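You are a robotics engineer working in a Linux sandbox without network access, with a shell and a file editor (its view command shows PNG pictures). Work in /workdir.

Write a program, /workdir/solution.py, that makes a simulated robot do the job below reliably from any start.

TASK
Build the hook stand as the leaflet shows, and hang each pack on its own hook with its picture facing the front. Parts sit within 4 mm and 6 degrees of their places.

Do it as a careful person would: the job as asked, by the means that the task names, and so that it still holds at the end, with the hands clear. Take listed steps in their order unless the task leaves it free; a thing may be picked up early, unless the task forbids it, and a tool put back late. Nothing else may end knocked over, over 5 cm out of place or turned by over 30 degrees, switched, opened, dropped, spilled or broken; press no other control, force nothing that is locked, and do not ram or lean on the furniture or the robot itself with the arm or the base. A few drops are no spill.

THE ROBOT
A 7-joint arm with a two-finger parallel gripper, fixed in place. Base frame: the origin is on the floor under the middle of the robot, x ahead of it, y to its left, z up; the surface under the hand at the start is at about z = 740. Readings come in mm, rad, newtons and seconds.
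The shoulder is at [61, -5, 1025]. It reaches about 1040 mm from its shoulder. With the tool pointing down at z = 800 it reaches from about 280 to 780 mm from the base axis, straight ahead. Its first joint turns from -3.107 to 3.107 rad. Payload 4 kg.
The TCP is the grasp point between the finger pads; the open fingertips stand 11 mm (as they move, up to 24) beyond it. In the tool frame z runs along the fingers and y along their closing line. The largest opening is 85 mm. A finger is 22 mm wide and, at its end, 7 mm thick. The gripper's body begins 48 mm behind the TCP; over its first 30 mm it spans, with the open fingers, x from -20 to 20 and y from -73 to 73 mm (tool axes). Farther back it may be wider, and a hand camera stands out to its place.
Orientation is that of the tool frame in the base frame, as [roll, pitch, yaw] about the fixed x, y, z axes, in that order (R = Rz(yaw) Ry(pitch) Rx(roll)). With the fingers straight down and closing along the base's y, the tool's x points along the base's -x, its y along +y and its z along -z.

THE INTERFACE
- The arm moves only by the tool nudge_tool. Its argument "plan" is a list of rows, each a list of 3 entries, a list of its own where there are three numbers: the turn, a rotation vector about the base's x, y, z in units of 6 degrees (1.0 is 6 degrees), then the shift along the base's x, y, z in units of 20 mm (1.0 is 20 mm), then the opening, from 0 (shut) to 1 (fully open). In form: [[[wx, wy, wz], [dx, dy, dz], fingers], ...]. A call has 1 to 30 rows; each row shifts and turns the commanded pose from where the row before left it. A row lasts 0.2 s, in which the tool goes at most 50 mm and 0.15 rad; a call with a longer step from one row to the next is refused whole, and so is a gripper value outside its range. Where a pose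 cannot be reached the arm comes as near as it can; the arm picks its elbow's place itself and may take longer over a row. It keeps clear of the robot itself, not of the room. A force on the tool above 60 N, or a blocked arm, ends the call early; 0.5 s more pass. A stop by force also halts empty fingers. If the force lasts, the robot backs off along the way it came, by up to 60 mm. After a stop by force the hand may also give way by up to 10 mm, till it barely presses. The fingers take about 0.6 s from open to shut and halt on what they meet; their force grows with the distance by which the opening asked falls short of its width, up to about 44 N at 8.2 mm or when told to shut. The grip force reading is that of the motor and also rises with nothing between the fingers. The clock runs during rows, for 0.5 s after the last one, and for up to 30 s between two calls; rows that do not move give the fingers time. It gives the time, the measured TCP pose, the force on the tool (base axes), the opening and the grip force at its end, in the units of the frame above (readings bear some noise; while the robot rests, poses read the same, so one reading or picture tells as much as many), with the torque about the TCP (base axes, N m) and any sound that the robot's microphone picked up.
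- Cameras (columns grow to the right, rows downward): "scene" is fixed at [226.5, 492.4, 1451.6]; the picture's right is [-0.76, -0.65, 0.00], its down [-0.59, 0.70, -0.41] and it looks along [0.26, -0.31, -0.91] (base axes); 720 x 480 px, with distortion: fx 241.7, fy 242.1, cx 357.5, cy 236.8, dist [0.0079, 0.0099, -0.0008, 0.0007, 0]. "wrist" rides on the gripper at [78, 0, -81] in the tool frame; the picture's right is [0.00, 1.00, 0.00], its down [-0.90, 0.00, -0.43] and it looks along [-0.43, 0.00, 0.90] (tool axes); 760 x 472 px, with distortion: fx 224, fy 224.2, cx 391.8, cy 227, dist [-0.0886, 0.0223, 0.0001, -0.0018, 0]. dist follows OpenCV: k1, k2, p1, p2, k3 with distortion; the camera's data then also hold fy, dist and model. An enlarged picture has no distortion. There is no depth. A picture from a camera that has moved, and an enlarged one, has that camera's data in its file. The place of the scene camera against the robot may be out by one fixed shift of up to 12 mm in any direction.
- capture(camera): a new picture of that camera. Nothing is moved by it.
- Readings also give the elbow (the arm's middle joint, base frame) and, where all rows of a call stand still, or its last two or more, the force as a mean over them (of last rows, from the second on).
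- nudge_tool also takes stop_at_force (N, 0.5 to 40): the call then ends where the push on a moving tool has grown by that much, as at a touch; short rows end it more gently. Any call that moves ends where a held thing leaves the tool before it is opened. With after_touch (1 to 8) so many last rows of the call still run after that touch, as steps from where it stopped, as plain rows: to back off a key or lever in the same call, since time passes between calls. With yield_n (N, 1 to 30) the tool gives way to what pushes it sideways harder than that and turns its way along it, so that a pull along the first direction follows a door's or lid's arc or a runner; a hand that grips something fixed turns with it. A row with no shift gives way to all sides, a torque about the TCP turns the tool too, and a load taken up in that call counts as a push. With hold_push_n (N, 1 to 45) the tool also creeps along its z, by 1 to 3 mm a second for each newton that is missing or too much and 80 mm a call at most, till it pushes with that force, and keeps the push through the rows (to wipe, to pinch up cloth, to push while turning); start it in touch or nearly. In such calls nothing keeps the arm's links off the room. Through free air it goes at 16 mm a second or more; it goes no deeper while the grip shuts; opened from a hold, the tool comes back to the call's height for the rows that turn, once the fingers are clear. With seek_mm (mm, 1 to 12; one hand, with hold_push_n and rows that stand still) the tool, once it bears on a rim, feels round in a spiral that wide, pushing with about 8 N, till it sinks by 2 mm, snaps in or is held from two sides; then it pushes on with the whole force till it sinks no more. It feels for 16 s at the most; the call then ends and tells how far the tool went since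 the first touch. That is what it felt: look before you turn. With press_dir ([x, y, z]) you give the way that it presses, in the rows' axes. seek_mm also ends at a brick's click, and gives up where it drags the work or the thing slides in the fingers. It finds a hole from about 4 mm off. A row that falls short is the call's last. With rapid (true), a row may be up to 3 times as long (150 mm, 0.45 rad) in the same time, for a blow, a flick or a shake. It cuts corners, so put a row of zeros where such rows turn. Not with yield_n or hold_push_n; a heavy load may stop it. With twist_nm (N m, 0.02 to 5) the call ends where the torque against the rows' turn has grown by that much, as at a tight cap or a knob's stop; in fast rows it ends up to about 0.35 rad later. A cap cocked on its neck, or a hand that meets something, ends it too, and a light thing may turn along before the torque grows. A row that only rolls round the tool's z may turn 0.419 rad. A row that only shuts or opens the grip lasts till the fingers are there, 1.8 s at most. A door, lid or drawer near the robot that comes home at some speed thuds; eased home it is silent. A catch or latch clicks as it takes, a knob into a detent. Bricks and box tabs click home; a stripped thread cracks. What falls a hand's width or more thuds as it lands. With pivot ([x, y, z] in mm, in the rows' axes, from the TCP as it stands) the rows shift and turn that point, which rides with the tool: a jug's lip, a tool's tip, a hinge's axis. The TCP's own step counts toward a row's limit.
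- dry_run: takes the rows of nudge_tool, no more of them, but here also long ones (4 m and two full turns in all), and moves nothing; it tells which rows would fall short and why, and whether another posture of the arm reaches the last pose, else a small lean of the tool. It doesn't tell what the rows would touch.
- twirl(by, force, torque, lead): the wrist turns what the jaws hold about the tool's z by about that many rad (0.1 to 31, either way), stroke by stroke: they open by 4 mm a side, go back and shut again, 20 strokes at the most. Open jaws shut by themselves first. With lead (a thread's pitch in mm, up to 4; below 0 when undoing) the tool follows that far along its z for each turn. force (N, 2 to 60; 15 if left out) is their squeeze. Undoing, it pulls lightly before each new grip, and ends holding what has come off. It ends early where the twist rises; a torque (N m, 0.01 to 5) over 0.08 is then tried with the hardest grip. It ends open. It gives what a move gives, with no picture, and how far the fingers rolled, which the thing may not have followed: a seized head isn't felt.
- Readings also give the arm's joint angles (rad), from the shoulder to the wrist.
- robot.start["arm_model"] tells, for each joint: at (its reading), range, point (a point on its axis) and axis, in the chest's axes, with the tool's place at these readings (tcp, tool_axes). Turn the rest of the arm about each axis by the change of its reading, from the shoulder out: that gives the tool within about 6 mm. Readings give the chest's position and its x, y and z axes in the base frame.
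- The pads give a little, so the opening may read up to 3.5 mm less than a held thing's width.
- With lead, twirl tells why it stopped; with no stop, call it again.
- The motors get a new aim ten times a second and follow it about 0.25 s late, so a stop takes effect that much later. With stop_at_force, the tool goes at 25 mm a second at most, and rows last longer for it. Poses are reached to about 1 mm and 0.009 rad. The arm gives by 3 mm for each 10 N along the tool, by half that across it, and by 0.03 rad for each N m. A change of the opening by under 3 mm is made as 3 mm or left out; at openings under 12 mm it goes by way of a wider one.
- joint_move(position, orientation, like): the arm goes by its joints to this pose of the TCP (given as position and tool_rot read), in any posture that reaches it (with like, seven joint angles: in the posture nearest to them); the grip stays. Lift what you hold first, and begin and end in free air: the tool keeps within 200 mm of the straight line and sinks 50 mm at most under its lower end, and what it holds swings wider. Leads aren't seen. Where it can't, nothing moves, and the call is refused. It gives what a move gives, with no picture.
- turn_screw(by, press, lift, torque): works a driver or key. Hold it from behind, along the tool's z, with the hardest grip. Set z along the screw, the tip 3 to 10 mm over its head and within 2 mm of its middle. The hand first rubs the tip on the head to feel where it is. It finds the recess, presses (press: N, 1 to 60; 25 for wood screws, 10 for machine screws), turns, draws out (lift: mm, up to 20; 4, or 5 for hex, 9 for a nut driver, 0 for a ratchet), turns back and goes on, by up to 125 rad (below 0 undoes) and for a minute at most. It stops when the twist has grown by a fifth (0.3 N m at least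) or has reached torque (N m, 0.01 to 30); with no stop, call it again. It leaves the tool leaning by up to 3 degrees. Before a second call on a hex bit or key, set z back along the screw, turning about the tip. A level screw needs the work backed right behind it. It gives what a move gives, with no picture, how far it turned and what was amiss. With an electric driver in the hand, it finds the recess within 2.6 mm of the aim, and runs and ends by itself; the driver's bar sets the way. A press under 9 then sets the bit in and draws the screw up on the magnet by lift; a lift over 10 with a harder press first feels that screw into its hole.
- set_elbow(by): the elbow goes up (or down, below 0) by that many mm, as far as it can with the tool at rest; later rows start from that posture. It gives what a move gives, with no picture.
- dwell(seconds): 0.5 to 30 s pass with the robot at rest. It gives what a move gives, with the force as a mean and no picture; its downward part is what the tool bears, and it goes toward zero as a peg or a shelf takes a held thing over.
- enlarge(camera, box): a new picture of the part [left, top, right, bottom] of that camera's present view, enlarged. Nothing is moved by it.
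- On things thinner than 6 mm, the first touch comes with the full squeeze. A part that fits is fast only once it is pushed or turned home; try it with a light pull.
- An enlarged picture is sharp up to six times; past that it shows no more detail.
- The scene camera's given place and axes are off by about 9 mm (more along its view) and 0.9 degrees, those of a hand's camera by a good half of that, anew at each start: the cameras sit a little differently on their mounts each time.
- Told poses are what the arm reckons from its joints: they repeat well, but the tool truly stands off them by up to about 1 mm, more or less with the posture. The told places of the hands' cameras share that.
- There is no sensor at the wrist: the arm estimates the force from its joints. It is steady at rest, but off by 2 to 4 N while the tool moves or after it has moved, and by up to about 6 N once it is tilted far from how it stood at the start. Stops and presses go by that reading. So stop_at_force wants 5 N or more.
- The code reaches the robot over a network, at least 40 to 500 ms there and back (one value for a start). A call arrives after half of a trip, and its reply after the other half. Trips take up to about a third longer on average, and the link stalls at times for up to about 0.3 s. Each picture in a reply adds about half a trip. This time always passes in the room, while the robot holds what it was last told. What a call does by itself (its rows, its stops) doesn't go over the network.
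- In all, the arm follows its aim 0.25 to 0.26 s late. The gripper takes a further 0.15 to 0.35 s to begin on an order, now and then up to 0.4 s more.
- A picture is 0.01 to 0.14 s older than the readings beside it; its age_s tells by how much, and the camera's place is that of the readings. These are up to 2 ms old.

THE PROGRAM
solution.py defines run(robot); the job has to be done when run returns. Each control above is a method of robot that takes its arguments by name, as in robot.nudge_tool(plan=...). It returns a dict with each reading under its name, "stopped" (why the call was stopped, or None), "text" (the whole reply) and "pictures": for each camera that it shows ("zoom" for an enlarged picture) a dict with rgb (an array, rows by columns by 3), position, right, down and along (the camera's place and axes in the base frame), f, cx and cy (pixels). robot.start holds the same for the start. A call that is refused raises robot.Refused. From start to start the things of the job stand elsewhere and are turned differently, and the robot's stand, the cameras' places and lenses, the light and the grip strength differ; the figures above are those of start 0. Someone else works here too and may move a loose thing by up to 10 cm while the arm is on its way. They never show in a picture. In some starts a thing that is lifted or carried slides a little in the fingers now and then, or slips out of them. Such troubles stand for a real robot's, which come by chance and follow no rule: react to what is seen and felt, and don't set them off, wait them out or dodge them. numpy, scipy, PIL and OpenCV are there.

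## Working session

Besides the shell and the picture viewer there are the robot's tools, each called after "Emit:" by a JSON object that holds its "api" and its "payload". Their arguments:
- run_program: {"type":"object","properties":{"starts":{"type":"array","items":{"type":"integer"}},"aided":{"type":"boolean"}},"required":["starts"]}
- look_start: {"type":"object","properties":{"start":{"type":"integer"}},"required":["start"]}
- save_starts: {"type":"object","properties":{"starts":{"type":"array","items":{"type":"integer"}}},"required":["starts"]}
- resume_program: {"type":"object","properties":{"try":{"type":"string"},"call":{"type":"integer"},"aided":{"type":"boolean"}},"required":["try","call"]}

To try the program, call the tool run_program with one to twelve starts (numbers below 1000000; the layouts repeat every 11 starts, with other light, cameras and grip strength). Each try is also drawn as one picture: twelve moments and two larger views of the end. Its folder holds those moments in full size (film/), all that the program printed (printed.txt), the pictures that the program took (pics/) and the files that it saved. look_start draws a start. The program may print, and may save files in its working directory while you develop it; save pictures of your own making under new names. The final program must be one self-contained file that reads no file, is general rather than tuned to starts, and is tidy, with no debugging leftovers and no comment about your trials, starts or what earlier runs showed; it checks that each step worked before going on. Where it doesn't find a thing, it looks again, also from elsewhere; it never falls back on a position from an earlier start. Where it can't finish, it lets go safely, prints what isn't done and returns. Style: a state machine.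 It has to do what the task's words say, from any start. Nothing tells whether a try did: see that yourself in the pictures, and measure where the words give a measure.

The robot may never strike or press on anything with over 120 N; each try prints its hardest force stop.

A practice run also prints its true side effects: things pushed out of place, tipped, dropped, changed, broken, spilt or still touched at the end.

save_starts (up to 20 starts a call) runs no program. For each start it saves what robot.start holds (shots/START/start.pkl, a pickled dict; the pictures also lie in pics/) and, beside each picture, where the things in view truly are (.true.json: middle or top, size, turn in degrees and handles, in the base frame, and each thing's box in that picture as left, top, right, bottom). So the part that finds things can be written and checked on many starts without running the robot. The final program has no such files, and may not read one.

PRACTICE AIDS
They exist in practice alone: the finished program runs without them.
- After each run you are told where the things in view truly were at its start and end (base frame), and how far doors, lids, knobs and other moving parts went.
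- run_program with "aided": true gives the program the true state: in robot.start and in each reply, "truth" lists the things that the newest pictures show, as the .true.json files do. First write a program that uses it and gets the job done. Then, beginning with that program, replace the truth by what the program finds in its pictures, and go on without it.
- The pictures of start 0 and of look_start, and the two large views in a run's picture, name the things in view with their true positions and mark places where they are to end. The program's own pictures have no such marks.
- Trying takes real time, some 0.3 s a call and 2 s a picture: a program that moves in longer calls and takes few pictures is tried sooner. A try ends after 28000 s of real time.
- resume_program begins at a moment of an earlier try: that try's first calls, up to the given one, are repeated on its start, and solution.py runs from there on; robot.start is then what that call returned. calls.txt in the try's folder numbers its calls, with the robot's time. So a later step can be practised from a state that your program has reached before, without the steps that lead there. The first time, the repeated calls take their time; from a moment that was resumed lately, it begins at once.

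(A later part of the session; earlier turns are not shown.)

```bash
cd /workdir; cat src/f_planner.py
```

```text
# -------------------------------------------------------------------------- planning

BACK_OFF = 70.0
CLEAR_HEIGHT = TABLE_Z + 195
# Leans of the hand (degrees) for which there is room at the stand.
EASY_LEAN = {POST_KIND: 30, BAR_KIND: 30, HOOK_KIND: 40, PACK_KIND: 0}
# A way to move a part: which twin of it is taken and by which grasp, where it goes (to a slot
# of the stand, or else to a pose on the bench), and the openings to take and to leave it with.
Plan = collections.namedtuple("Plan", "twin grasp slot spot take leave")
# The tool's poses before and after pushing a part along the bench.
Push = collections.namedtuple("Push", "start end")
PUSH_OPENING = 6.0
# What the hand is like on a journey: its opening, and a held body in the tool's frame.
Cargo = collections.namedtuple("Cargo", "opening load")


def moving_bodies(tool, cargo):
    hand = hand_at(tool, cargo.opening)
    return [hand, Body(cargo.load.shape, tool @ cargo.load.pose)] if cargo.load else [hand]


def room(movers, obstacles, enough=12.0):
    """The least gap between the moving bodies and the obstacles or the bench top."""
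    least = enough
    for mover in movers:
        lowest = mover.lowest
        least = min(least, lowest - TABLE_Z + 3)
        for obstacle in obstacles:
            if obstacle.highest > lowest - least:
                least = mover.clearance(obstacle, least)
            if least < 0:
                return least
    return least


def is_clear(path, cargo, obstacles, needed):
    def free(tools):
        return all(ease(tool) > -3 and room(moving_bodies(tool, cargo), obstacles, needed) >= needed
                   for tool in tools)
    return free(path[:1]) and free(subdivide(path, 16, 6))


def within_reach(tool, by_leaning):
    """The pose drawn toward the robot, or leaned outward, until the arm reaches it."""
    for _ in range(60):
        joints, stretch = posture(tool)
        if stretch < FULL_STRETCH - 4 and joints[5] < WRIST_BEND - 0.04:
            break
        here = shift(*tool[:3, 3]) @ turn(Z_AXIS, bearing(tool[:3, 3]))
        tool = here @ (turn(Y_AXIS, -1) if by_leaning else shift(-4)) @ inverse(here) @ tool
    return tool


def shortfall(tool, cargo, height):
    return height - min(body.lowest for body in moving_bodies(tool, cargo))


def hoist(tool, cargo, obstacles, height, needed):
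    """A free path from this pose up to where the hand and its load are above `height`."""
    ways = [(0, *way) for way in itertools.product((0, -0.4, 0.3), (False, True))]
    for back, slant, by_leaning in ways + [(50, 0, False), (100, 0, False)]:
        path = [tool, tool @ shift(z=-back)] if back else [tool]
        while len(path) < 16 and shortfall(path[-1], cargo, height) > 0.5:
            rise = min(25, shortfall(path[-1], cargo, height))
            outward = turn(Z_AXIS, bearing(path[-1][:3, 3]))[:2, 0]
            path.append(within_reach(shift(*slant * rise * outward, rise) @ path[-1], by_leaning))
        if is_clear(path, cargo, obstacles, needed):
            return path
    return None


def crossing(start, end, cargo, obstacles, height, needed):
    """A free path between two raised poses that keeps every joint within its range."""
    first, last = posture(start)[0], posture(end)[0]
    distance, _ = gap(start, end)
    count = math.ceil(max(distance / 35, np.abs(last - first).max() / 0.13, 1))
    for inward in (0, 70, 150):
        path = [start]
        for share in np.arange(1, count) / count:
            tool = tool_at(first + share * (last - first))
            outward = turn(Z_AXIS, bearing(tool[:3, 3]))[:2, 0]
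            tool = shift(*-inward * math.sin(math.pi * share) * outward,
                         max(0, shortfall(tool, cargo, height))) @ tool
            path.append(within_reach(tool, False))
        if is_clear(path + [end], cargo, obstacles, needed):
            return path + [end]
    return None


def route(start, end, cargo, obstacles):
    """Three paths, up, across and down, that lead from one pose to another; or None."""
    height = max([CLEAR_HEIGHT] + [body.highest + 12 for body in obstacles if body.shape is BAR])
    needed = min(room(moving_bodies(tool, cargo), obstacles, 9) for tool in (start, end)) - 1.5
    up, down = (hoist(tool, cargo, obstacles, height, needed) for tool in (start, end))
    across = up and down and crossing(up[-1], down[-1], cargo, obstacles, height, needed)
    return (up, across, down[::-1]) if across else None


def reach_margin(way, grasp):
    """How far inside its limits the arm stays when it takes a part along this way."""
    seat = way[-1] @ grasp.pose
    if seat[2, 2] > -0.45 or hand_at(seat, grasp.width + 2).lowest < TABLE_Z + 2:
        return -math.inf
    return min(ease(seat), ease(way[0] @ grasp.pose), ease(seat @ shift(z=-BACK_OFF)))


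def reach_cost(way, grasp):
    margin = reach_margin(way, grasp)
    return 2 * max(0.0, 25 - margin) if margin > 0 else math.inf


def finger_room(part, way, grasp, obstacles):
    """The opening with which the hand can take or leave the part there, and the gap it has."""
    seat, seated = way[-1] @ grasp.pose, Body(part.shape, way[-1])
    shut = [hand_at(pose @ grasp.pose, grasp.width + 2)
            for pose in [way[0], *subdivide(way, 12, 6)]]
    least, best = room(shut, obstacles, 6), (0.0, -math.inf)
    if least < 1.5:
        return best
    for spare in (22, 14, 8):
        opened = [hand_at(seat @ shift(z=-back), grasp.width + spare)
                  for back in np.linspace(0, BACK_OFF, 5)]
        free = min(least, room(opened, obstacles, 6), opened[0].clearance(seated, 6) + 1.5)
        if free > best[1] + 1:
            best = grasp.width + spare, free
        if free > least - 1:
            break
    return best


def lying(shape, rest):
    """The pose of a body in this attitude on the bench top, with its middle over the origin."""
    body = Body(shape, rest)
    return shift(*-body.middle[:2], TABLE_Z - body.lowest) @ rest


@contextlib.contextmanager
def supposing(part, pose):
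    """Lets the part lie at this pose for the time being."""
    before, (part.pose, part.holder) = (part.pose, part.holder), (pose, None)
    yield
    part.pose, part.holder = before


class Ground:
    """Where on the bench a part may lie; it keeps farther from tall and from urgent things."""

    def __init__(self, view, obstacles, known=()):
        self.view, self.bare = view, view.share("wood", TABLE_Z, [*obstacles, *known])
        shunned = [body for body in obstacles
                   if body.highest > TABLE_Z + 120 or getattr(body, "urgent", False)]
        self.distance = np.minimum(self._distance(obstacles), self._distance(shunned) / 3)

    def _distance(self, bodies):
        free = np.ones(self.bare.shape, np.uint8)
        for body in bodies:
            cells = np.int32((body.corners[:, :2] - self.view.origin) / MAP_CELL)
            cv2.fillConvexPoly(free, cv2.convexHull(cells), 0)
        outside, inside = (cv2.distanceTransform(mask, cv2.DIST_L2, 5) for mask in (free, 1 - free))
        return MAP_CELL * (np.minimum(outside, 100) - inside)

    def bears(self, body):
        """Whether there is bench top, and nothing unknown, under and round the body."""
        rim = body.corners + 25 * unit((body.corners - body.middle) * [1, 1, 0])
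        points = [body.middle + share * (rim - body.middle) for share in (0, 0.4, 0.7, 1)]
        return self.view.look_up(self.bare, np.vstack(points)).min() > 0.5

    def spare(self, body):
        """How far the points of the body are from the obstacles, seen from above."""
        points = carry(body.pose, body.shape.points[::4])
        return np.minimum(self.view.look_up(self.distance, points), 40)


def pushing_poses(part, way):
    """Yields tool poses with the fingertips just behind the part, as seen along this way."""
    core, across = carry(part.pose, part.shape.core), np.cross(Z_AXIS, way)
    for lean, aside, roll, offset, height in itertools.product(
            (0, 20, 40, 55), span(60, 30), (180, 135, 225, 90, 270), (0, 7, -7), (3.5, 13.5)):
        tool = turn(Z_AXIS, bearing(core) + aside) @ turn(Y_AXIS, -lean) @ turn(Z_AXIS, roll)
        tool = shift(*core + offset * across) @ tool @ POINT_DOWN
        hand = hand_at(tool @ shift(z=-fingertip(PUSH_OPENING)), PUSH_OPENING)
        hand.pose = shift(z=TABLE_Z + height - hand.lowest) @ hand.pose
        if part.lowest - 3 < hand.lowest < part.highest - 6 and ease(hand.pose) > 0:
            while (apart := hand.clearance(part, 5)) < 5:
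                hand.pose = shift(*max(3, 5 - apart) * -way) @ hand.pose
            yield hand.pose


class Planner:
    """Chooses grasps that suit both where a part is and where it has to go."""

    def __init__(self, bench):
        self.bench = bench

    def way_in(self, part, slot, spot):
        """The poses that lead the part to a slot of the stand, or to a spot on the bench."""
        if slot is None:
            return [shift(z=25) @ spot, spot]
        return self.bench.way_to(self.bench.place(part.kind, slot), part.kind)

    def holds(self, part, held):
        """Yields the ways to hold the part, as (cost, twin, grasp, way out)."""
        kind, spare = part.kind, part.tries or abs(part.pose[2, 2]) < 0.98
        for twin in kind.twins:
            if held:
                yield 0, twin, held._replace(pose=inverse(twin) @ held.pose), None
                continue
            way_out = [pose @ twin for pose in self.bench.way_out(part)]
            for extra, choice in ((0, kind.grasps), (40, kind.spare_grasps if spare else ())):
                for grasp in choice:
                    cost = extra + grasp.cost + reach_cost(way_out, grasp)
                    if cost < math.inf:
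                        yield cost, twin, grasp, way_out

    def choose(self, part, goals, held=None, first_fit=False, wanted=lambda goal: True):
        """The best plan for one of the goals, or None.  `held` is a grasp already taken."""
        obstacles = self.bench.bodies(part)
        loose = [body for body in obstacles if getattr(body, "holder", None) is None
                 and body is not self.bench.foot]
        holds, ways = list(self.holds(part, held)), [self.way_in(part, *goal) for goal in goals]

        def can_rise(pose, grasp):
            cargo = Cargo(grasp.width, Body(part.shape, inverse(grasp.pose)))
            return hoist(pose @ grasp.pose, cargo, obstacles, CLEAR_HEIGHT, 1.5)

        @functools.lru_cache(maxsize=None)
        def taking(index):
            _, _, grasp, way_out = holds[index]
            take, spare = (0, 6) if held else finger_room(part, way_out, grasp, obstacles)
            return take, spare if held or (spare > 1.5 and can_rise(way_out[0], grasp)) else 0

        @functools.lru_cache(maxsize=None)
        def usable(number):
            bodies = [Body(part.shape, pose) for pose in ways[number]]
            return room(bodies, loose) > 2 and wanted(goals[number])

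        options = sorted((hold[0] + reach_cost(way, hold[2]), index, number)
                         for index, hold in enumerate(holds) for number, way in enumerate(ways))
        best, lowest = None, math.inf
        for cost, index, number in options:
            if cost >= lowest or (best and first_fit):
                break
            (_, twin, grasp, _), (take, spare) = holds[index], taking(index)
            if spare > 1.5 and usable(number):
                leave, free = finger_room(part, ways[number], grasp, obstacles)
                cost += 5 * (6 - spare) + 5 * (6 - free)
                if free > 1.5 and cost < lowest and can_rise(ways[number][0], grasp):
                    best, lowest = Plan(twin, grasp, *goals[number], take, leave), cost
        return best

    def fitting(self, part, held=None, first_fit=False):
        """A plan that takes the part straight to a place of the stand."""
        goals = [(slot, None) for slot in self.bench.free_slots(part)]
        return self.choose(part, goals, held, first_fit)

    def free_spots(self, part, rest, view):
        """Goals on bare stretches of the bench, with the part in this attitude."""
        ground, near = Ground(view, self.bench.bodies(part)), bearing(self.bench.foot.middle)
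        flat, spots = lying(part.shape, rest), []
        for offset, radius, angle in grid(np.arange(-18, 46, 3), np.arange(380, 681, 25),
                                          np.arange(0, 360, 30)):
            body = Body(part.shape, around(near + offset, radius, 0) @ turn(Z_AXIS, angle) @ flat)
            spare = ground.spare(body).min()
            if spare > 12 and ground.bears(body):
                spots.append((abs(offset) + abs(radius - 500) / 8 - 4 * spare, body.pose))
        return [(None, pose) for _, pose in sorted(spots, key=lambda spot: spot[0])[:72]]

    def stopover(self, part, view, held=None):
        """A plan that sets the part down on a free spot from which it can go to its place."""
        def leads_on(goal):
            with supposing(part, goal[1]):
                return self.fitting(part, first_fit=True) is not None

        plans = (self.choose(part, self.free_spots(part, rest, view), held, wanted=leads_on)
                 for rest in part.kind.rests if self.bench.free_slots(part))
        return next(filter(None, plans), None)

    def can_right(self, part, rests, goal):
        """Whether the part could be taken from this goal and be left in one of these attitudes."""
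        def suits(grasp, rest):
            hand = hand_at(lying(part.shape, rest) @ grasp.pose, grasp.width + 8)
            return hand.pose[2, 2] < -0.47 and hand.lowest > TABLE_Z + 2

        with supposing(part, goal[1]):
            return not rests or any(
                any(suits(grasp, rest) for rest in rests)
                and finger_room(part, way_out, grasp, self.bench.bodies(part))[1] > 3
                for _, _, grasp, way_out in self.holds(part, None))

    def set_down(self, part, view, held=None):
        """A plan that sets the part down on a free spot, as nearly upright as can be."""
        for rank, rest in enumerate(part.kind.rests):
            better = () if held else part.kind.rests[:rank]
            plan = self.choose(part, self.free_spots(part, rest, view), held,
                               wanted=functools.partial(self.can_right, part, better))
            if plan:
                return plan
        return None

    def push(self, part, view):
        """A push that brings a part that cannot be taken to where there is more room for it."""
        obstacles, cargo = self.bench.bodies(part), Cargo(PUSH_OPENING, None)
        ground = Ground(view, obstacles, [part])

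        def freedom(body):
            spare, far = ground.spare(body), abs(radius_of(body.middle) - 520)
            return (spare.min() + spare.mean() - max(0, far - 120)) / 2

        def brushing(pose):
            return room([Body(part.shape, shift(z=3) @ pose)], obstacles, 2)

        moves, now = [], freedom(part)
        for angle in range(0, 360, 20):
            way = turn(Z_AXIS, angle)[:3, 0]
            for length in range(15, 181, 15):
                body = Body(part.shape, shift(*length * way) @ part.pose)
                if brushing(body.pose) < brushing(part.pose) - 1.5:
                    break
                if ground.bears(body):
                    moves.append((freedom(body) - now - length / 20, angle, length))

        @functools.lru_cache(maxsize=None)
        def starts(angle):
            free = (tool for tool in pushing_poses(part, turn(Z_AXIS, angle)[:3, 0])
                    if is_clear([tool, tool @ shift(z=-BACK_OFF)], cargo, [*obstacles, part], 2))
            return list(itertools.islice(free, 12))

        for _, angle, length in sorted((move for move in moves if move[0] > 0), reverse=True):
            for start in starts(angle):
                end = shift(*(length + 7) * turn(Z_AXIS, angle)[:3, 0]) @ start
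                above = [tool @ shift(z=-BACK_OFF) for tool in (start, end)]
                if (is_clear([start, end, above[1]], cargo, obstacles, 2) and
                        all(hoist(tool, cargo, obstacles, CLEAR_HEIGHT, 2) for tool in above)):
                    return Push(start, end)
        return None

    def making_room(self, part, view):
        """The part to set aside so that the hand may get at this one, and the plan for that."""
        def leeway(other):
            return part.clearance(other, 200) - 0.9 * (other.highest - part.lowest)

        bench = self.bench
        near = [body for body in bench.bodies(part) if body in bench.parts and leeway(body) < 10]
        for other in sorted(near, key=leeway):
            while bench.borne_by(other):
                other = min(bench.borne_by(other), key=leeway)
            plan = other is not part and self.set_down(other, view)
            if plan:
                return other, plan
        return None

    def easy_grasps(self, parts):
        """Grasps of these parts that leave room at the stand and, on the block, can be had."""
        kind = parts[0].kind
        easy = [grasp for grasp in kind.grasps if abs(grasp.lean) <= EASY_LEAN[kind]]
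        for way in [self.bench.way_out(part) for part in parts if part.holder]:
            ways = [[pose @ twin for pose in way] for twin in kind.twins]
            easy = [grasp for grasp in easy if any(reach_margin(way, grasp) > 3 for way in ways)]
        return sorted(easy, key=lambda grasp: grasp.cost)

    def reach_test(self):
        """A test of whether the arm reaches all places of a stand on a foot at some pose."""
        places = []
        for step in self.bench.steps[::-1]:
            kind, easy = step[0].kind, self.easy_grasps(step)
            drawn = [self.bench.drawn_place(kind, slot) for slot in range(len(step))]
            places += [(shift(*kind.way_in[0]) @ place, place, easy) for place in drawn if easy]

        def test(foot, margin):
            return all(any(reach_margin([foot @ before, foot @ place], grasp) > margin
                           for grasp in easy) for before, place, easy in places)
        return test

    def foot_goal(self, obstacles):
        """The nearest free pose of the foot at which the whole stand is well within reach."""
        foot, in_reach = self.bench.foot, self.reach_test()
        moves = sorted(grid(np.arange(6, 121, 6), span(60, 20), span(16, 4)),
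                       key=lambda move: move[0] + abs(move[1]) / 20 + 2 * abs(move[2]))
        for margin, (distance, aside, spin) in itertools.product((18, 8), moves):
            back = -distance * turn(Z_AXIS, bearing(foot.middle) + aside)[:3, 0]
            goal = shift(*back) @ foot.pose @ turn(Z_AXIS, spin)
            if in_reach(goal, margin) and not self.in_the_way(goal, obstacles):
                return goal
        return None

    def in_the_way(self, goal, obstacles):
        """The obstacles that the foot would brush on its way to this pose."""
        foot = self.bench.foot
        sweep = [Body(FOOT, pose) for pose in subdivide([foot.pose, goal], 15, 6)]
        return [other for other in obstacles
                if min(body.clearance(other, 6) for body in sweep) < foot.clearance(other, 6) - 0.5]

    def drag(self, goal):
        """A plan that takes the socket that is farther from its goal there.

        The foot swings about its other socket meanwhile.
        """
        foot = self.bench.foot
        now, then = (carry(pose, [socket[:3, 3] for socket in SOCKETS])
                     for pose in (foot.pose, goal))
        obstacles = self.bench.bodies(foot)
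        for end in np.argsort(-np.linalg.norm(then - now, axis=1)):
            along = (then[end] - now[1 - end]) * (2 * end - 1)
            spot = shift(*then[end]) @ turn(Z_AXIS, math.degrees(math.atan2(along[1], along[0])))
            spot = spot @ inverse(SOCKETS[end])
            for grasp in sorted(FOOT_KIND.grasps, key=lambda grasp: grasp.cost):
                if (grasp.pose[0, 3] > 0) == end and reach_margin([spot, foot.pose], grasp) > 3:
                    (take, spare), (leave, free) = (finger_room(foot, [pose], grasp, obstacles)
                                                    for pose in (foot.pose, spot))
                    if min(spare, free) > 1.5:
                        return Plan(UPRIGHT, grasp, None, spot, take, leave)
        return None

    def straddle(self):
        """A plan that puts the open fingers astride the fitted bar, between two hooks."""
        bar, place = self.bench.bar, self.bench.place(BAR_KIND, 0)
        for grasp in sorted(BETWEEN_HOOKS, key=lambda one: one.cost + reach_cost([place], one)):
            opening, free = finger_room(bar, [place], grasp, self.bench.bodies(bar))
            if free > 1.5 and reach_margin([place], grasp) > 3:
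                return Plan(UPRIGHT, grasp, 0, None, opening, opening)
        return None


def viewpoints(body, camera_place, start, obstacles):
    """Poses that give the hand camera a good view of the body, the best first, with the sight."""
    rated, now = [], posture(start)[0]
    points = carry(body.pose, body.shape.points[::8])
    for roll, lean, aside, farther in itertools.product(
            (180, 135, 225, 90, 270, 50, 310), (-20, 0, 20, 40), (0, -0.5, 0.5), (0, 90)):
        tool = turn(Z_AXIS, bearing(body.middle)) @ turn(Y_AXIS, -lean) @ turn(Z_AXIS, roll)
        tool = tool @ POINT_DOWN
        sight = tool[:3, :3] @ unit(np.array([-0.14, aside, 1]))
        eye = body.middle - (max(200, 2.0 * body.shape.radius) + farther) * sight
        tool[:3, 3] = eye - tool[:3, :3] @ camera_place[:3, 3]
        if ease(tool) > 8 and sight[2] < -0.7:
            cost = (15 * np.abs(posture(tool)[0] - now).max() + farther / 4 + abs(lean) / 4
                    + 10 * abs(aside))
            if body.shape is PACK:
                cost += 200 * max(0, 0.5 - abs(body.pose[:3, 1] @ sight))
            hidden = np.any([other.blocks(eye, points) for other in obstacles
                             if other is not body], axis=0)
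            rated.append((cost + 150 * hidden.mean(), tool, sight))
    for _, tool, sight in sorted(rated, key=lambda view: view[0]):
        if room([hand_at(tool, FULL_OPENING)], obstacles, 25) >= 25 and tool[2, 3] > TABLE_Z + 90:
            yield tool, sight
```

```bash
cd /workdir; cat src/e_parts.py
```

```text
# ----------------------------------------------------------------------------- parts

# The tool's pose in the part's frame, the width held, the opening asked, the lean and a cost.
Grasp = collections.namedtuple("Grasp", "pose width ask lean cost")


def grasps(width, ask, points, spins, leans, depths, side=np.eye(4)):
    """Grasps from the part's top or another side, the fingertips `depth` beyond each point."""
    found = []
    for (i, point), spin, lean, (j, depth) in itertools.product(
            enumerate(points), spins, leans, enumerate(depths)):
        pose = shift(*point) @ side @ turn(Z_AXIS, spin) @ turn(Y_AXIS, lean) @ POINT_DOWN
        found.append(Grasp(pose @ shift(z=depth - fingertip(width)), width, ask, lean,
                           30 * i + 15 * j + abs(lean) + 0.3 * max(lean, 0)))
    return found


def either_way(*angles):
    return [sign * angle for angle in angles for sign in (-1, 1)]


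# How an upright thing shows from above: as a level rectangle of its colour round `middle`.
# It is tried at these turns, and may be off by so much (mm and degrees).
Patch = collections.namedtuple("Patch", "middle length width turns shift turn")


@dataclasses.dataclass(eq=False)
class Kind:
    """What all things of one sort share."""

    shape: Shape
    patch: Patch = None
    paint: np.ndarray = ()  # points that show the thing's colour
    grasps: list = ()
    spare_grasps: list = ()  # for a part that has fallen over
    rests: list = ()  # the attitudes in which it may be set down, the best first
    twins: list = (np.eye(4),)  # turns that leave it the same
    way_in: list = ()  # shifts from its place that lead it there
    press: float = 0.0  # how far past its place it is sent
    guard: float = 14.0  # the force (N) at which that move is given up
    pivot: tuple = (0, 0, 0)  # where it is borne
    play: tuple = ()  # how far it may sit off a seat, as shifts and turns about the pivot


UPRIGHT, HALF_TURN, QUARTERS = np.eye(4), turn(Z_AXIS, 180), (0, 90, 180, 270)
ALL_ROUND = np.arange(-180, 180, 15)
FOOT_KIND = Kind(
    FOOT, Patch((0, -36, 10), 201, 29, (0, 180), 15, 4), grid(span(95, 10), [-48, -24], [10]),
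    [grasp for x in (-115, 115)
     for grasp in grasps(24, 0, [(x, 35, 26)], QUARTERS, span(20, 10), [6])])
BLOCK_KIND = Kind(
    BLOCK, Patch((0, 0, 15), 265, 65, (0, 180), 15, 5), grid(span(125, 10), [-25], [8]))
LEAFLET_KIND = Kind(
    LEAFLET, Patch((0, 20, 5), 420, 30, (0, 180), 25, 4), grid(span(200, 10), [2], [4]))
POST_KIND = Kind(
    POST, grasps=grasps(15, 0, [(0, 0, 57)], QUARTERS, span(60, 10), (14, -1)),
    spare_grasps=grasps(15, 0, [(0, 0, 50), (0, 0, 25), (0, 0, 0)], QUARTERS,
                        either_way(35, 45, 55, 70, 90), (4, 0, -4)),
    rests=[turn(Y_AXIS, 90)],
    twins=[turn(Z_AXIS, spin) @ turn(X_AXIS, end) for end in (0, 180) for spin in QUARTERS],
    way_in=[(0, 0, 42), (0, 0, 0)], press=3.0, pivot=(0, 0, -60), play=(3, 3, 4, 2, 2, 2))
BAR_KIND = Kind(
    BAR, Patch((0, 0, 22), 254, 10, [0], 8, 4), grid(span(120, 6), [0], [15]),
    grasps(8, 0, [(x, 0, 12) for x in (0, 25, -25)], (0, 180), span(30, 10), (9, 4)),
    grasps(8, 0, [(x, 0, 12) for x in (0, 36, -36)], (0, 180), ALL_ROUND, [3])
    + grasps(24.2, 0, [(36, 0, 13.1), (-36, 0, 13.1)], (0, 180), ALL_ROUND, (2, -1),
             turn(X_AXIS, 90)),
    rests=[UPRIGHT, turn(Y_AXIS, 90), turn(X_AXIS, 90), turn(X_AXIS, 180)],
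    twins=[UPRIGHT, HALF_TURN],
    way_in=[(0, 0, 31), (0, 0, 0)], press=3.0, play=(5, 5, 5, 1.5, 1.5, 1.5))
BETWEEN_HOOKS = grasps(8, 8, [(x, 0, 20) for x in (36, -36)], (0, 180), span(30, 10), [4])
HOOK_KIND = Kind(
    HOOK, grasps=grasps(13.6, 0, [(0, 0, -9)], (0, 180), span(40, 10), (10, 5)),
    spare_grasps=grasps(13.6, 0, [(0, 0, -9), (9, 0, -7), (-9, 0, -7)], (0, 180), ALL_ROUND,
                        (4, -1, -4))
    + grasps(26, 0, [(0, 0, -12)], (90, 270), ALL_ROUND, (4, -2, -6)),
    rests=[turn(X_AXIS, 5), turn(Y_AXIS, 90), turn(Y_AXIS, -90),
           *(turn(X_AXIS, angle) for angle in (-39, -90, -112, 160))],
    way_in=[(0, -3, 38), (0, -3, 23.5), (0, -0.2, 23.5), (0, -0.2, 0)], press=2.0,
    play=(5, 4, 0.5, 5, 1, 2))
PACK_KIND = Kind(
    PACK, Patch((0, 0, 75), 46, 22, (0, 45, 90, 135), 20, 24), grid([-19, 19], [0], [80, 89, 99]),
    grasps(46, 43, [(0, 0, 62)], (90, 270), span(50, 10), (6, -5)),
    grasps(46, 43, [(0, 0, 55), (0, 0, 30)], (90, 270), ALL_ROUND, (6, 0, -4))
    + grasps(21.8, 19, [(0, 0, 50), (0, 0, 30)], (0, 180), ALL_ROUND, (6, -5)),
    rests=[UPRIGHT, turn(X_AXIS, -90), turn(X_AXIS, 90), turn(Y_AXIS, 90), turn(Y_AXIS, -90)],
    way_in=[(0, -53, 6), (0, -30, 6), (0, -20, 4.5), (0, 0, 4), (0, 0, 0.5)], guard=8,
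    pivot=(0, 0, 94), play=(5, 10, 2, 4, 3, 6))

# Places as the leaflet shows them, and where the block holds its parts.
SOCKETS = [shift(x, 35, 87) for x in (-115, 115)]
BAR_PLACE = shift(0, 35, 142)
NOTCHES = [shift(x, 0, 24) for x in (-72, 0, 72)]
ON_HOOK = shift(0, -33.5, -118.5)
# The joints have play: a hook hangs a little low, and more so once the stand bears a pack.
EMPTY_SAG, LOADED_SAG = shift(0, 0, -2.0), shift(0, -2.5, -4.2)
CARD_CHROMA = np.array([0.17, 0.03, -0.2])
PACK_COLOURS = ["blue", "green", "purple"]
BLOCK_HOLES = [shift(x, 0, 83) for x in (-64, -112)]
BLOCK_RAIL = [shift(x, 17, 48) for x in (-12.5, 45.5, 103.5)]


class Thing(Body):
    """Something on the bench; its pose is None while it is not found.

    holder: the thing that it stands in or hangs on.  slot: which of its kind's places it is for.
    home: it has been seen to sit there as it should.  tries: how often its handling has failed.
    urgent: it has fallen or is hemmed in, and is fetched before more parts get in the way.
    """

    def __init__(self, name, kind, colour="steel", slot=None):
        super().__init__(kind.shape, None)
        self.name, self.kind, self.colour, self.slot = name, kind, colour, slot
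        self.tries, self.urgent = 0, False
        self.lose()

    def lose(self):
        self.pose, self.holder, self.home = None, None, False
        self.facing_known = self.kind is not PACK_KIND

    def offset_from(self, place):
        """How far the pivot is from where it would be at this place, in the place's axes."""
        return carry(inverse(place) @ self.pose, self.kind.pivot) - self.kind.pivot


class Bench:
    """All that is known about the things on the bench."""

    def __init__(self):
        self.foot = Thing("foot", FOOT_KIND, "yellow")
        self.block = Thing("hook block", BLOCK_KIND, "pine")
        self.posts = [Thing(f"post {i + 1}", POST_KIND) for i in range(2)]
        self.bar = Thing("crossbar", BAR_KIND, "red", 0)
        self.hooks = [Thing(f"hook {i + 1}", HOOK_KIND) for i in range(3)]
        self.packs = [Thing(f"{colour} pack", PACK_KIND, colour, slot)
                      for slot, colour in enumerate(PACK_COLOURS)]
        self.steps = [self.posts, [self.bar], self.hooks, self.packs]
        self.parts = [part for step in self.steps for part in step]
        self.things = [self.foot, self.block, *self.parts]
        self.leaflets = []
        self.white = None

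    def bodies(self, *but):
        return [thing for thing in self.things + self.leaflets
                if thing.pose is not None and thing not in but]

    def fitted(self, kind):
        return {part.slot: part for part in self.parts if part.kind is kind and part.home}

    def holds(self, holder, body):
        return body in self.parts and body.holder is holder

    def borne_by(self, part):
        """The parts of the next step that rest on this one."""
        kind = {POST_KIND: BAR_KIND, BAR_KIND: HOOK_KIND, HOOK_KIND: PACK_KIND}.get(part.kind)
        return [other for other in self.parts
                if other.kind is kind and other.holder is part.holder is self.foot
                and (kind is not PACK_KIND or other.slot == part.slot)]

    def move(self, thing, pose):
        """Gives a thing a new pose; what it holds goes with it."""
        for part in self.parts:
            if part.holder is thing:
                part.pose = pose @ inverse(thing.pose) @ part.pose
        thing.pose = pose

    def free_slots(self, part):
        """The places that this part could go to now."""
        ready = {POST_KIND: [0, 1], BAR_KIND: [0] * (len(self.fitted(POST_KIND)) == 2),
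                 HOOK_KIND: [0, 1, 2] * len(self.fitted(BAR_KIND)),
                 PACK_KIND: [slot for slot in self.fitted(HOOK_KIND) if slot == part.slot]}
        taken = [other.slot for other in self.parts
                 if other is not part and other.kind is part.kind and other.holder is self.foot]
        return [slot for slot in ready[part.kind] if slot not in taken]

    def drawn_place(self, kind, slot):
        """The place in the leaflet, in the foot's frame."""
        if kind is POST_KIND:
            return SOCKETS[slot]
        if kind is BAR_KIND:
            return BAR_PLACE
        return BAR_PLACE @ NOTCHES[slot] @ (ON_HOOK if kind is PACK_KIND else UPRIGHT)

    def place(self, kind, slot):
        """Where the part has to go."""
        drawn = self.foot.pose @ self.drawn_place(kind, slot)
        if kind is not PACK_KIND:
            return drawn
        loaded = any(pack.holder for pack in self.packs)
        return drawn @ (LOADED_SAG if loaded else EMPTY_SAG)

    def sits_well(self, part, slack=1.0):
        """Whether the part is borne at its place, and level."""
        place = self.place(part.kind, part.slot)
        turned = np.degrees(place[:3, :3].T @ rotation_between(place, part.pose))
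        allowed = np.array((6, 1.2, 1.2) if part.kind is BAR_KIND else (8, 6, 6))
        return (np.linalg.norm(part.offset_from(place)) < 4 * slack
                and (np.abs(turned) < slack * allowed).all())

    def settle(self, part):
        """Takes note of it where a part that was lost has come to rest in a place of the stand."""
        for slot in self.free_slots(part):
            place = self.place(part.kind, slot)
            part.pose = min((part.pose @ twin for twin in part.kind.twins),
                            key=lambda pose: gap(pose, place)[1])
            leeway = (8, 35 if part.kind is PACK_KIND else 8, 12)
            if (np.abs(part.offset_from(place)) < leeway).all() and part.pose[2, 2] > 0.9:
                part.slot, part.holder = slot, self.foot
                part.home = self.sits_well(part) and part.facing_known
                return

    def way_to(self, pose, kind):
        """The poses that lead a part of this kind to this pose on the stand."""
        return [shift(*self.foot.pose[:3, :3] @ offset) @ pose for offset in kind.way_in]

    def way_out(self, part):
        """The part's poses from clear of its holder down to where it is."""
        if part.holder is self.foot:
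            return self.way_to(part.pose, part.kind)[:-1] + [part.pose]
        for rise in [40] if part.holder else range(16, 65, 8):
            lifted = Body(part.shape, shift(z=rise) @ part.pose)
            if all(lifted.clearance(other, 5) > 4 for other in self.bodies(part)
                   if part.clearance(other, 5) < 2):
                break
        return [lifted.pose, part.pose]


def tint(thing, body, pictures, others, white):
    """The share of the thing's painted points that show its colour with it at this pose."""
    if not len(thing.kind.paint):
        return 1.0
    points, values = carry(body.pose, thing.kind.paint), [np.zeros(0)]
    for picture in pictures:
        index = picture.unhidden(points, others)
        if len(index):
            mask = picture.mask(thing.colour, white)
            values.append(sample(mask, picture.project(points[index])[None])[0])
    values = np.concatenate(values)
    return values.mean() if len(values) else 0.0


def plausible(thing, body, pictures, others, white):
    """Whether the thing at this pose would be clear of all else, and shows its colour there."""
    solid = [other for other in others if other.shape is not BLOCK or thing.shape is not POST]
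    return (body.lowest > TABLE_Z - 4 and all(body.clearance(other) > -3 for other in solid)
            and tint(thing, body, pictures, others, white) > 0.5)


def sightings(thing, view, others):
    """Yields each likely place of the thing, upright on the bench top."""
    middle, length, width, turns, off, askew = thing.kind.patch
    for patch in view.patches(thing.colour, TABLE_Z + middle[2], length, width, 6):
        guesses = [Body(thing.shape, patch @ turn(Z_AXIS, angle) @ inverse(shift(*middle)))
                   for angle in turns]
        found = max((locate(guess, patch, (off, off, 0, 0, 0, askew), view.pictures, others)
                     for guess in guesses), key=lambda body: body.rating)
        if found.rating > 0.5 and plausible(thing, found, view.pictures, others, view.white):
            yield found


def search(thing, view, others):
    """The best sighting of the whole thing, or None."""
    best = None
    for found in sightings(thing, view, others):
        whole = any(picture.inside(picture.project(found.corners), -10).all()
                    for picture in view.pictures)
        if whole and (best is None or found.rating > best.rating):
            best = found
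            if best.rating > 0.72:
                break
    return best


def identify(part, spot, pictures, others, changes):
    """The part as it lies near this spot in whatever attitude, or None."""
    def fit(guess, off, askew, rivals):
        return locate(guess, shift(*guess.middle), (off,) * 3 + (askew,) * 3, pictures, others,
                      rivals)

    guesses = scan(part.shape, spot, pictures, others, changes)
    found = [fit(guess, 1.5 * part.shape.radius / SCAN_CELLS, 8, 1) for guess in guesses]
    for count, off in ((4, part.shape.radius / 14), (2, 3)):
        found = sorted(found, key=lambda body: -body.rating)[:count]
        found += [fit(body, off, 5, 6) for body in found]
    found = [body for body in found if body.rating > 0.62
             and plausible(part, body, pictures, others, changes.view.white)]
    return max(found, key=lambda body: body.rating, default=None)


def search_leaflets(view, others):
    """The leaflets that face the robot; the hand has to keep clear of them."""
    leaflets, wood = [], view.share("wood", TABLE_Z)
    found = sightings(Thing("leaflet", LEAFLET_KIND, "pale"), view, others)
    for sheet in sorted(found, key=lambda body: -body.rating):
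        before = carry(sheet.pose, grid(span(200, 10), [-12], [0]))
        if (sheet.rating > 0.6 and sheet.pose[:3, 1] @ (sheet.middle - SHOULDER) > 0
                and view.look_up(wood, before).mean() > 0.4
                and all(sheet.clearance(other) > 0 for other in leaflets)):
            leaflets.append(sheet)
    return leaflets


def faces_front(pack, picture, others, white):
    """Whether the pack's -y face is the one with the picture; None where that is unclear.

    The picture is printed on the pack's own colour, while the back is plain card.
    """
    def chroma(points):
        logs = np.log(sample(picture.tone(1), picture.project(points)[None])[0] ** 2 / white)
        return logs - logs.mean(1, keepdims=True) - CARD_CHROMA

    slant = pack.pose[:3, 1] @ unit(picture.eye - pack.middle)
    face = carry(pack.pose, grid(span(18, 3), [math.copysign(11, slant)], np.arange(36, 69, 2)))
    face = face[picture.unhidden(face, [pack, *others])]
    tab = carry(pack.pose, grid([-19, 19], [0], np.arange(78, 101, 2)))
    tab = tab[picture.unhidden(tab, others)]
    if abs(slant) < 0.3 or len(face) < 80 or len(tab) < 5:
        return None
    own = np.median(chroma(tab), axis=0)
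    coloured = np.percentile(chroma(face) @ own / (own @ own), 85)
    return None if 0.27 < coloured < 0.36 else bool((coloured > 0.3) == (slant < 0))
```

```bash
cd /workdir; cat src/a_poses.py src/b_shapes.py src/c_arm.py
```

```text
"""Builds the hook stand from its parts and hangs the three packs on it.

The hand camera is calibrated on the fingers.  Every part is then measured by
fitting its outline to pictures: where it lies, how it sits in the fingers, and where
it has come to rest.  Lengths are in mm and poses are 4x4 matrices in the base frame.
"""
import collections
import contextlib
import dataclasses
import enum
import functools
import itertools
import math

import cv2
import numpy as np
from scipy.optimize import least_squares
from scipy.spatial.transform import Rotation

TABLE_Z = 740.0
FULL_OPENING = 85.0
X_AXIS, Y_AXIS, Z_AXIS = np.eye(3)


class Trouble(Exception):
    """A step did not go as planned."""


class Moved(Trouble):
    """A thing is no longer where it was seen."""


# ----------------------------------------------------------------------------- poses

def shift(x=0.0, y=0.0, z=0.0):
    pose = np.eye(4)
    pose[:3, 3] = x, y, z
    return pose


def twist(step):
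    """The pose made of the shift step[:3] and the rotation vector step[3:] (rad)."""
    pose = shift(*step[:3])
    pose[:3, :3] = cv2.Rodrigues(np.array(step[3:], float))[0]
    return pose


def turn(axis, degrees):
    return twist([0, 0, 0, *(math.radians(degrees) * np.asarray(axis))])


def inverse(pose):
    back = np.eye(4)
    back[:3, :3] = pose[:3, :3].T
    back[:3, 3] = -pose[:3, :3].T @ pose[:3, 3]
    return back


def carry(pose, points):
    return np.asarray(points, float) @ pose[:3, :3].T + pose[:3, 3]


def heading(pose):
    """Direction of a pose's x axis seen from above, in degrees."""
    return math.degrees(math.atan2(pose[1, 0], pose[0, 0]))


def laid_flat(pose):
    return shift(*pose[:2, 3], TABLE_Z) @ turn(Z_AXIS, heading(pose))


def rotation_between(a, b):
    """The rotation vector, in the outer frame, that turns pose a into pose b."""
    return Rotation.from_matrix(b[:3, :3] @ a[:3, :3].T).as_rotvec()


def gap(a, b):
    """Distance (mm) and angle (degrees) between two poses."""
    cosine = (np.sum(a[:3, :3] * b[:3, :3]) - 1) / 2
    return np.linalg.norm(a[:3, 3] - b[:3, 3]), math.degrees(math.acos(np.clip(cosine, -1, 1)))


def blend(a, b, share):
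    pose = twist([0, 0, 0, *(share * rotation_between(a, b))]) @ a
    pose[:3, 3] = a[:3, 3] + share * (b[:3, 3] - a[:3, 3])
    return pose


def subdivide(poses, step, angle):
    """The poses after the first, with more put in so that no step is too long."""
    dense = []
    for a, b in zip(poses, poses[1:]):
        distance, turned = gap(a, b)
        count = max(1, math.ceil(max(distance / step, turned / angle)))
        dense += [blend(a, b, (i + 1) / count) for i in range(count)]
    return dense


def unit(vectors):
    return vectors / np.maximum(np.linalg.norm(vectors, axis=-1, keepdims=True), 1e-9)


def grid(*axes):
    return np.array(list(itertools.product(*axes)), float)


def span(reach, step):
    count = int(round(reach / step))
    return np.arange(-count, count + 1) * step


# ---------------------------------------------------------------------------- shapes

def box_distance(points, boxes):
    """Distance from each point to the nearest box; below zero inside a box."""
    (low, high), points = boxes.T[..., None].copy(), points.T[:, None].copy()
    beyond = np.maximum(low - points, points - high)
    outside = np.sqrt((np.maximum(beyond, 0) ** 2).sum(0))
    return (outside + np.minimum(beyond.max(0), 0)).min(0)


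def ring(x0, x1, y0, y1, z):
    return [(x0, y0, z), (x1, y0, z), (x1, y1, z), (x0, y1, z), (x0, y0, z)]


def both_sides(boxes, axis):
    """The boxes and their mirror images across this axis."""
    boxes = np.array(boxes, float).reshape(-1, 3, 2)
    mirrored = boxes.copy()
    mirrored[:, axis] = -boxes[:, axis, ::-1]
    return np.vstack([boxes, mirrored]).reshape(-1, 6).tolist()


class Shape:
    """Boxes (x0, x1, y0, y1, z0, z1) and lines that are sampled along their length.

    A line is an edge, a round wire or the border of something printed.
    """

    EDGE, WIRE, PRINT = range(3)

    def __init__(self, boxes, lines=(), wires=(), prints=(), creases=True, spacing=2.0):
        self.boxes = np.array(boxes, float).reshape(-1, 3, 2)
        self.spacing = spacing
        rows = [self._creases()] if creases else []
        for paths, sort in ((lines, self.EDGE), (wires, self.WIRE), (prints, self.PRINT)):
            rows += [self._samples(a, b, sort) for path in paths for a, b in zip(path, path[1:])]
        rows = np.vstack(rows)
        self.points, self.tangents = rows[:, :3], rows[:, 3:6]
        self.on_wire, self.printed = rows[:, 6] == self.WIRE, rows[:, 6] == self.PRINT
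        self.corners = grid(*zip(self.points.min(0), self.points.max(0)))
        self.middle = self.corners.mean(0)
        self.radius = np.linalg.norm(self.corners[0] - self.middle)
        self.core = np.average(self.boxes.mean(2), 0, np.ptp(self.boxes, axis=2).prod(1))

    def _samples(self, a, b, sort=EDGE):
        a, b = np.array(a, float), np.array(b, float)
        count = max(1, round(np.linalg.norm(b - a) / self.spacing))
        points = a + np.outer((np.arange(count) + 0.5) / count, b - a)
        return np.hstack([points, np.tile([*unit(b - a), sort], (count, 1))])

    def _creases(self):
        """Samples of those box edges that are edges of the whole solid."""
        rows = []
        for box in self.boxes:
            for a, b in itertools.combinations(grid(*box), 2):
                if np.count_nonzero(a - b) == 1:
                    samples = self._samples(a, b)
                    quarters = grid(*[[0] if along else [-0.1, 0.1] for along in a - b])
                    filled = sum(box_distance(samples[:, :3] + quarter, self.boxes) < 0
                                 for quarter in quarters)
                    rows.append(samples[filled % 2 == 1])
        return np.vstack(rows)


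class Body:
    """A shape at a pose."""

    def __init__(self, shape, pose):
        self.shape, self.pose = shape, pose

    @property
    def middle(self):
        return carry(self.pose, self.shape.middle)

    @property
    def corners(self):
        return carry(self.pose, self.shape.corners)

    @property
    def lowest(self):
        return (self.shape.points @ self.pose[2, :3]).min() + self.pose[2, 3]

    @property
    def highest(self):
        return (self.shape.points @ self.pose[2, :3]).max() + self.pose[2, 3]

    def distance_to(self, other):
        """How far the corners are, at most, from those of a body of the same shape."""
        return np.linalg.norm(self.corners - other.corners, axis=1).max()

    def blocks(self, eye, points):
        """Which of the points this body hides; the camera's own housing hides nothing."""
        back = inverse(self.pose)
        near = 15 / np.linalg.norm(points - eye, axis=1)
        eye = carry(back, eye)
        slope = 1 / (carry(back, points) - eye + 1e-9).T[:, None].copy()
        low, high = (self.shape.boxes + [0.2, -0.2] - eye[:, None]).T[..., None].copy() * slope
        enter, leave = np.minimum(low, high).max(0), np.maximum(low, high).min(0)
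        return ((near < enter) & (enter < leave) & (enter < 1)).any(0)

    def clearance(self, other, enough=30.0):
        """The gap to another body, told up to `enough`."""
        least = enough
        if math.dist(self.middle, other.middle) > self.shape.radius + other.shape.radius + least:
            return least
        for a, b in ((self, other), (other, self)):
            relative = inverse(b.pose) @ a.pose
            corners, boxes = carry(relative, a.shape.corners), b.shape.boxes
            boxes = boxes[((boxes[..., 0] < corners.max(0) + abs(least))
                           & (boxes[..., 1] > corners.min(0) - abs(least))).all(1)]
            if not len(boxes):
                continue
            bounds = np.dstack([boxes[..., 0].min(0), boxes[..., 1].max(0)])
            points = carry(relative, a.shape.points)
            points = points[box_distance(points, bounds) < least]
            if len(points):
                least = min(least, box_distance(points, boxes).min())
        return least


def fingertip(opening):
    """How far the fingertips stand beyond the TCP."""
    return math.sqrt(57.5 ** 2 - (opening / 2 - 5.5) ** 2) - 33


@functools.lru_cache(maxsize=None)
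def hand_shape(opening):
    half, tip = opening / 2, fingertip(opening)
    finger = [(-11, 11, half, half + 7.5, tip - 37.5, tip),
              (-9, 9, half + 7, half + 13, tip - 38, tip - 17),
              (-13.5, 13.5, half + 2, half + 19, tip - 46, tip - 36),
              (-13.5, 13.5, half + 19, half + 25, tip - 46, tip - 41),
              (-13.5, 13.5, half + 2, half + 31, tip - 57, tip - 45.5)]
    for share in np.linspace(0, 1, 5):
        y, z = 13.2 + share * (half - 5.5), -77.5 + share * (tip + 33)
        finger.append((-19.5, 19.5, y - 5.5, y + 5.5, z - 6, z + 6))
        y, z = 62 + share * (half - 37), -87 + share * (tip + 34)
        finger.append((-13.5, 13.5, y - 7, y + 7, z - 8, z + 6))
    body = [(-37.5, 37.5, -37.5, 37.5, -150, -63), (-47, 47, -47, 47, -350, -150),
            (-62, -37, -18, 18, -135, -95), (40, 85, -46, 46, -175, -140),
            (37, 68, -13, 13, -125, -95), (68, 101, -13, 13, -110, -75)]
    return Shape(both_sides(finger, 1) + body, spacing=5.0)


def hand_at(tool, opening):
    return Body(hand_shape(round(opening)), tool)


def pads_shape():
    """The lines of the open finger pads that the hand camera sees against any background."""
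    half, tip, lines = FULL_OPENING / 2 + 0.1, fingertip(FULL_OPENING + 0.2), []
    near, base = tip - 5, tip - 37.35
    for side in (-1, 1):
        face, rubber, back = side * half, side * (half + 1.6), side * (half + 6.65)
        lines += [[(10.9, back, near), (10.9, back, base), (10.9, rubber, base),
                   (10.9, rubber, near)], [(-7, face, tip), (7, face, tip)],
                  [(-10.9, face, near), (-10.9, face, base), (-10.9, rubber, base)]]
    return Shape(both_sides([(-10.9, 10.9, half, half + 6.65, base, tip)], 1), lines=lines,
                 creases=False, spacing=1.0)


def post_shape():
    levels = [ring(-r, r, -r, r, z) for r, z in ((5, -75), (7.5, -71), (7.5, 71), (5, 75))]
    return Shape([(-7.5, 7.5, -7.5, 7.5, -71, 71), (-5, 5, -5, 5, -75, 75)],
                 lines=levels + list(zip(*levels))[:4], creases=False)


def bar_shape():
    """A web with slanted teeth between the notches, and a cap at each end."""
    teeth = [(14, 21), (15.8, 25.2), (56.2, 25.2), (58, 21),
             (86, 21), (87.8, 25.2), (101.2, 25.2), (103, 21)]
    teeth = [(-x, z) for x, z in teeth[::-1]] + teeth
    lines = [[(x, -4, z), (x, 4, z)] for x, z in teeth]
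    for side in (-1, 1):
        cap = [ring(side * 103.1, side * 127, -11.9, 11.9, z) for z in (0, 25)]
        lines += [[(x, side * 4, z) for x, z in teeth], [(-103, side * 4, 1), (103, side * 4, 1)],
                  *cap, *list(zip(*cap))[:4]]
    return Shape([(-103, 103, -4, 4, 1, 21)] + both_sides(
        [(103.1, 127, -11.9, 11.9, 0, 25), (15.8, 56.2, -4, 4, 21, 25.2),
         (87.8, 101.2, -4, 4, 21, 25.2)], 0), lines=lines, creases=False)


def leaflet_shape():
    """A leaning sheet whose lower edge lies along x, with steps of boxes under it."""
    steps = [(-210, 210, 0.53 * z + 1, 193, z - 12, z) for z in range(12, 265, 12)]
    sheet = [(-210, 0, 0), (210, 0, 0), (210, 140, 264), (-210, 140, 264), (-210, 0, 0)]
    return Shape(steps, lines=[sheet], creases=False, spacing=5.0)


# The front of every part faces its own -y.
FOOT = Shape([(-130, 130, -55, 55, 0, 10)] + both_sides(
    [(103, 127, 23, 27, 10, 42), (103, 127, 43, 47, 10, 42),
     (103, 107, 27, 43, 10, 42), (123, 127, 27, 43, 10, 42)], 0),
    prints=[ring(-100.8, 100.8, -50.5, -21.8, 10.2)])
PADS = pads_shape()
POST = post_shape()
BAR = bar_shape()
HOOK = Shape([(-13, 13, -6.8, 6.8, -3, 0), (-13, 13, -6.8, -4.4, -32.2, -3),
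              (-13, 13, 4.4, 6.8, -23, -3)],
             wires=[[(-8, -7, -26), (-8, -60, -26), (-8, -65, -23.1), (-6.5, -67.5, -22.5),
                     (6.5, -67.5, -22.5), (8, -65, -23.1), (8, -60, -26), (8, -7, -26)]])
PACK = Shape([(-22.8, 22.8, -10.9, 10.9, 0, 74.6), (-23, 23, -0.9, 0.9, 74.6, 83.8),
              (-23, 23, -0.9, 0.9, 94, 104)] + both_sides([(14, 23, -0.9, 0.9, 83.8, 94)], 0))
BLOCK = Shape([(-132.5, 132.5, -32.5, 32.5, 0, 8.5), (-132.5, -41.5, -32.5, 32.5, 8.5, 31),
               (-37, 127, 13.5, 21.5, 8.5, 45)])
LEAFLET = leaflet_shape()

# ------------------------------------------------------------------------------- arm

SHOULDER = np.array([60.0, 0.0, 1025.0])
UPPER_ARM, FOREARM, WRIST_TO_TCP = 420.8, 314.3, 309.5
FULL_STRETCH, WRIST_BEND = 727.0, 1.97
LEFTMOST, LEFTMOST_HIGH = 110, 84  # bearings beyond which the robot's own mast is in the way
POINT_DOWN = turn(Y_AXIS, 180)


def bearing(point):
    """Direction of a point from the arm's first axis, in degrees."""
    return math.degrees(math.atan2(point[1] - SHOULDER[1], point[0] - SHOULDER[0]))


def radius_of(point):
    return math.hypot(point[0] - SHOULDER[0], point[1] - SHOULDER[1])


def around(direction, radius, z):
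    """The pose at this bearing and radius from the first axis, x pointing outward."""
    return shift(*SHOULDER[:2]) @ turn(Z_AXIS, direction) @ shift(radius, 0, z)


def posture(tool):
    """Joint angles with the elbow up, and how far the wrist is from the shoulder."""
    wrist = tool[:3, 3] - WRIST_TO_TCP * tool[:3, 2] - SHOULDER
    stretch = np.linalg.norm(wrist)
    cosine = (stretch ** 2 - UPPER_ARM ** 2 - FOREARM ** 2) / (2 * UPPER_ARM * FOREARM)
    q1 = math.atan2(wrist[1], wrist[0])
    q4 = math.acos(np.clip(cosine, -1, 1))
    q2 = math.acos(wrist[2] / stretch) - math.atan2(
        FOREARM * math.sin(q4), UPPER_ARM + FOREARM * math.cos(q4))
    hand = (twist([0, 0, 0, 0, -q2 - q4, 0]) @ twist([0, 0, 0, 0, 0, -q1]) @ tool)[:3, :3]
    q5 = -math.atan2(hand[1, 2], hand[0, 2])
    q6 = math.acos(np.clip(hand[2, 2], -1, 1))
    q7 = math.atan2(hand[2, 1], hand[2, 0])
    return np.array([q1, q2, 0.0, q4, q5, q6, q7]), stretch


def tool_at(q):
    """The inverse of posture."""
    arm = twist([*SHOULDER, 0, 0, q[0]]) @ twist([0, 0, 0, 0, q[1], 0]) @ shift(z=UPPER_ARM)
    arm = arm @ twist([0, 0, 0, 0, q[3], 0]) @ shift(z=FOREARM) @ twist([0, 0, 0, 0, 0, -q[4]])
    return arm @ twist([0, 0, 0, 0, q[5], 0]) @ twist([0, 0, WRIST_TO_TCP, 0, 0, math.pi - q[6]])


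def ease(tool):
    """How far a pose is inside the arm's limits, in mm or in half degrees."""
    q, stretch = posture(tool)
    spare = min(2.45 - q[3], 2.3 - abs(q[4]), q[5] - 0.3, WRIST_BEND - q[5], 2.92 - abs(q[6]))
    return min(FULL_STRETCH - stretch, 2 * math.degrees(spare), 2 * (LEFTMOST - math.degrees(q[0])))


class Arm:
    """Moves the tool through poses and keeps track of the commanded pose."""

    def __init__(self, robot):
        self.robot = robot
        self._read(robot.start)
        self.aim = self.pose.copy()
        self.opening = min(self.width, FULL_OPENING)

    def _read(self, reply):
        self.pose = shift(*reply["position"])
        self.pose[:3, :3] = Rotation.from_euler("xyz", reply["tool_rot"]).as_matrix()
        self.width = reply["grip_width"]
        self.squeeze = reply["finger_force"]
        self.force = np.array(reply["force"])
        self.joints = np.array(reply["joint angles"])

    @property
    def hand(self):
        return hand_at(self.pose, min(self.width, FULL_OPENING))

    @property
    def askew(self):
        """Whether the joints have drifted far from the posture with the elbow up."""
        return np.abs(self.joints - posture(self.pose)[0]).max() > 0.9

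    def _row(self, a, b):
        return [(rotation_between(a, b) / math.radians(6)).tolist(),
                ((b[:3, 3] - a[:3, 3]) / 20).tolist(), self.opening / FULL_OPENING]

    def move(self, poses, step=35.0, guard=None, settle=2):
        """Goes through the poses.  Returns False where it was stopped on the way."""
        dense = subdivide([self.aim, *poses], step, min(7.5, step * 0.4))
        dense += [dense[-1]] * settle
        options = {"stop_at_force": guard} if guard else {}
        for first in range(0, len(dense), 30):
            chunk = [self.aim] + dense[first:first + 30]
            reply = self.robot.nudge_tool(
                plan=[self._row(a, b) for a, b in zip(chunk, chunk[1:])], **options)
            self._read(reply)
            self.aim = chunk[-1]
            distance, angle = gap(self.aim, self.pose)
            if reply["stopped"] or distance > 12 or angle > 4:
                self.aim = self.pose.copy()
                return False
        if not guard:
            self.aim = blend(self.aim, self.pose, 1.0 if distance > 2 or angle > 0.8 else 0.25)
        return True

    def set_opening(self, opening):
        self.opening = float(np.clip(opening, 0, FULL_OPENING))
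        self._read(self.robot.nudge_tool(plan=[self._row(self.aim, self.aim)] * 2))

    def raise_elbow(self):
        self._read(self.robot.set_elbow(by=250))
        self.aim = self.pose.copy()

    def unwind(self, tool):
        """Goes by the joints to this pose, with the elbow up, if there is such a way."""
        with contextlib.suppress(self.robot.Refused):
            self._read(self.robot.joint_move(
                position=tool[:3, 3].tolist(),
                orientation=Rotation.from_matrix(tool[:3, :3]).as_euler("xyz").tolist(),
                like=posture(tool)[0].tolist()))
            self.aim = self.pose.copy()
```

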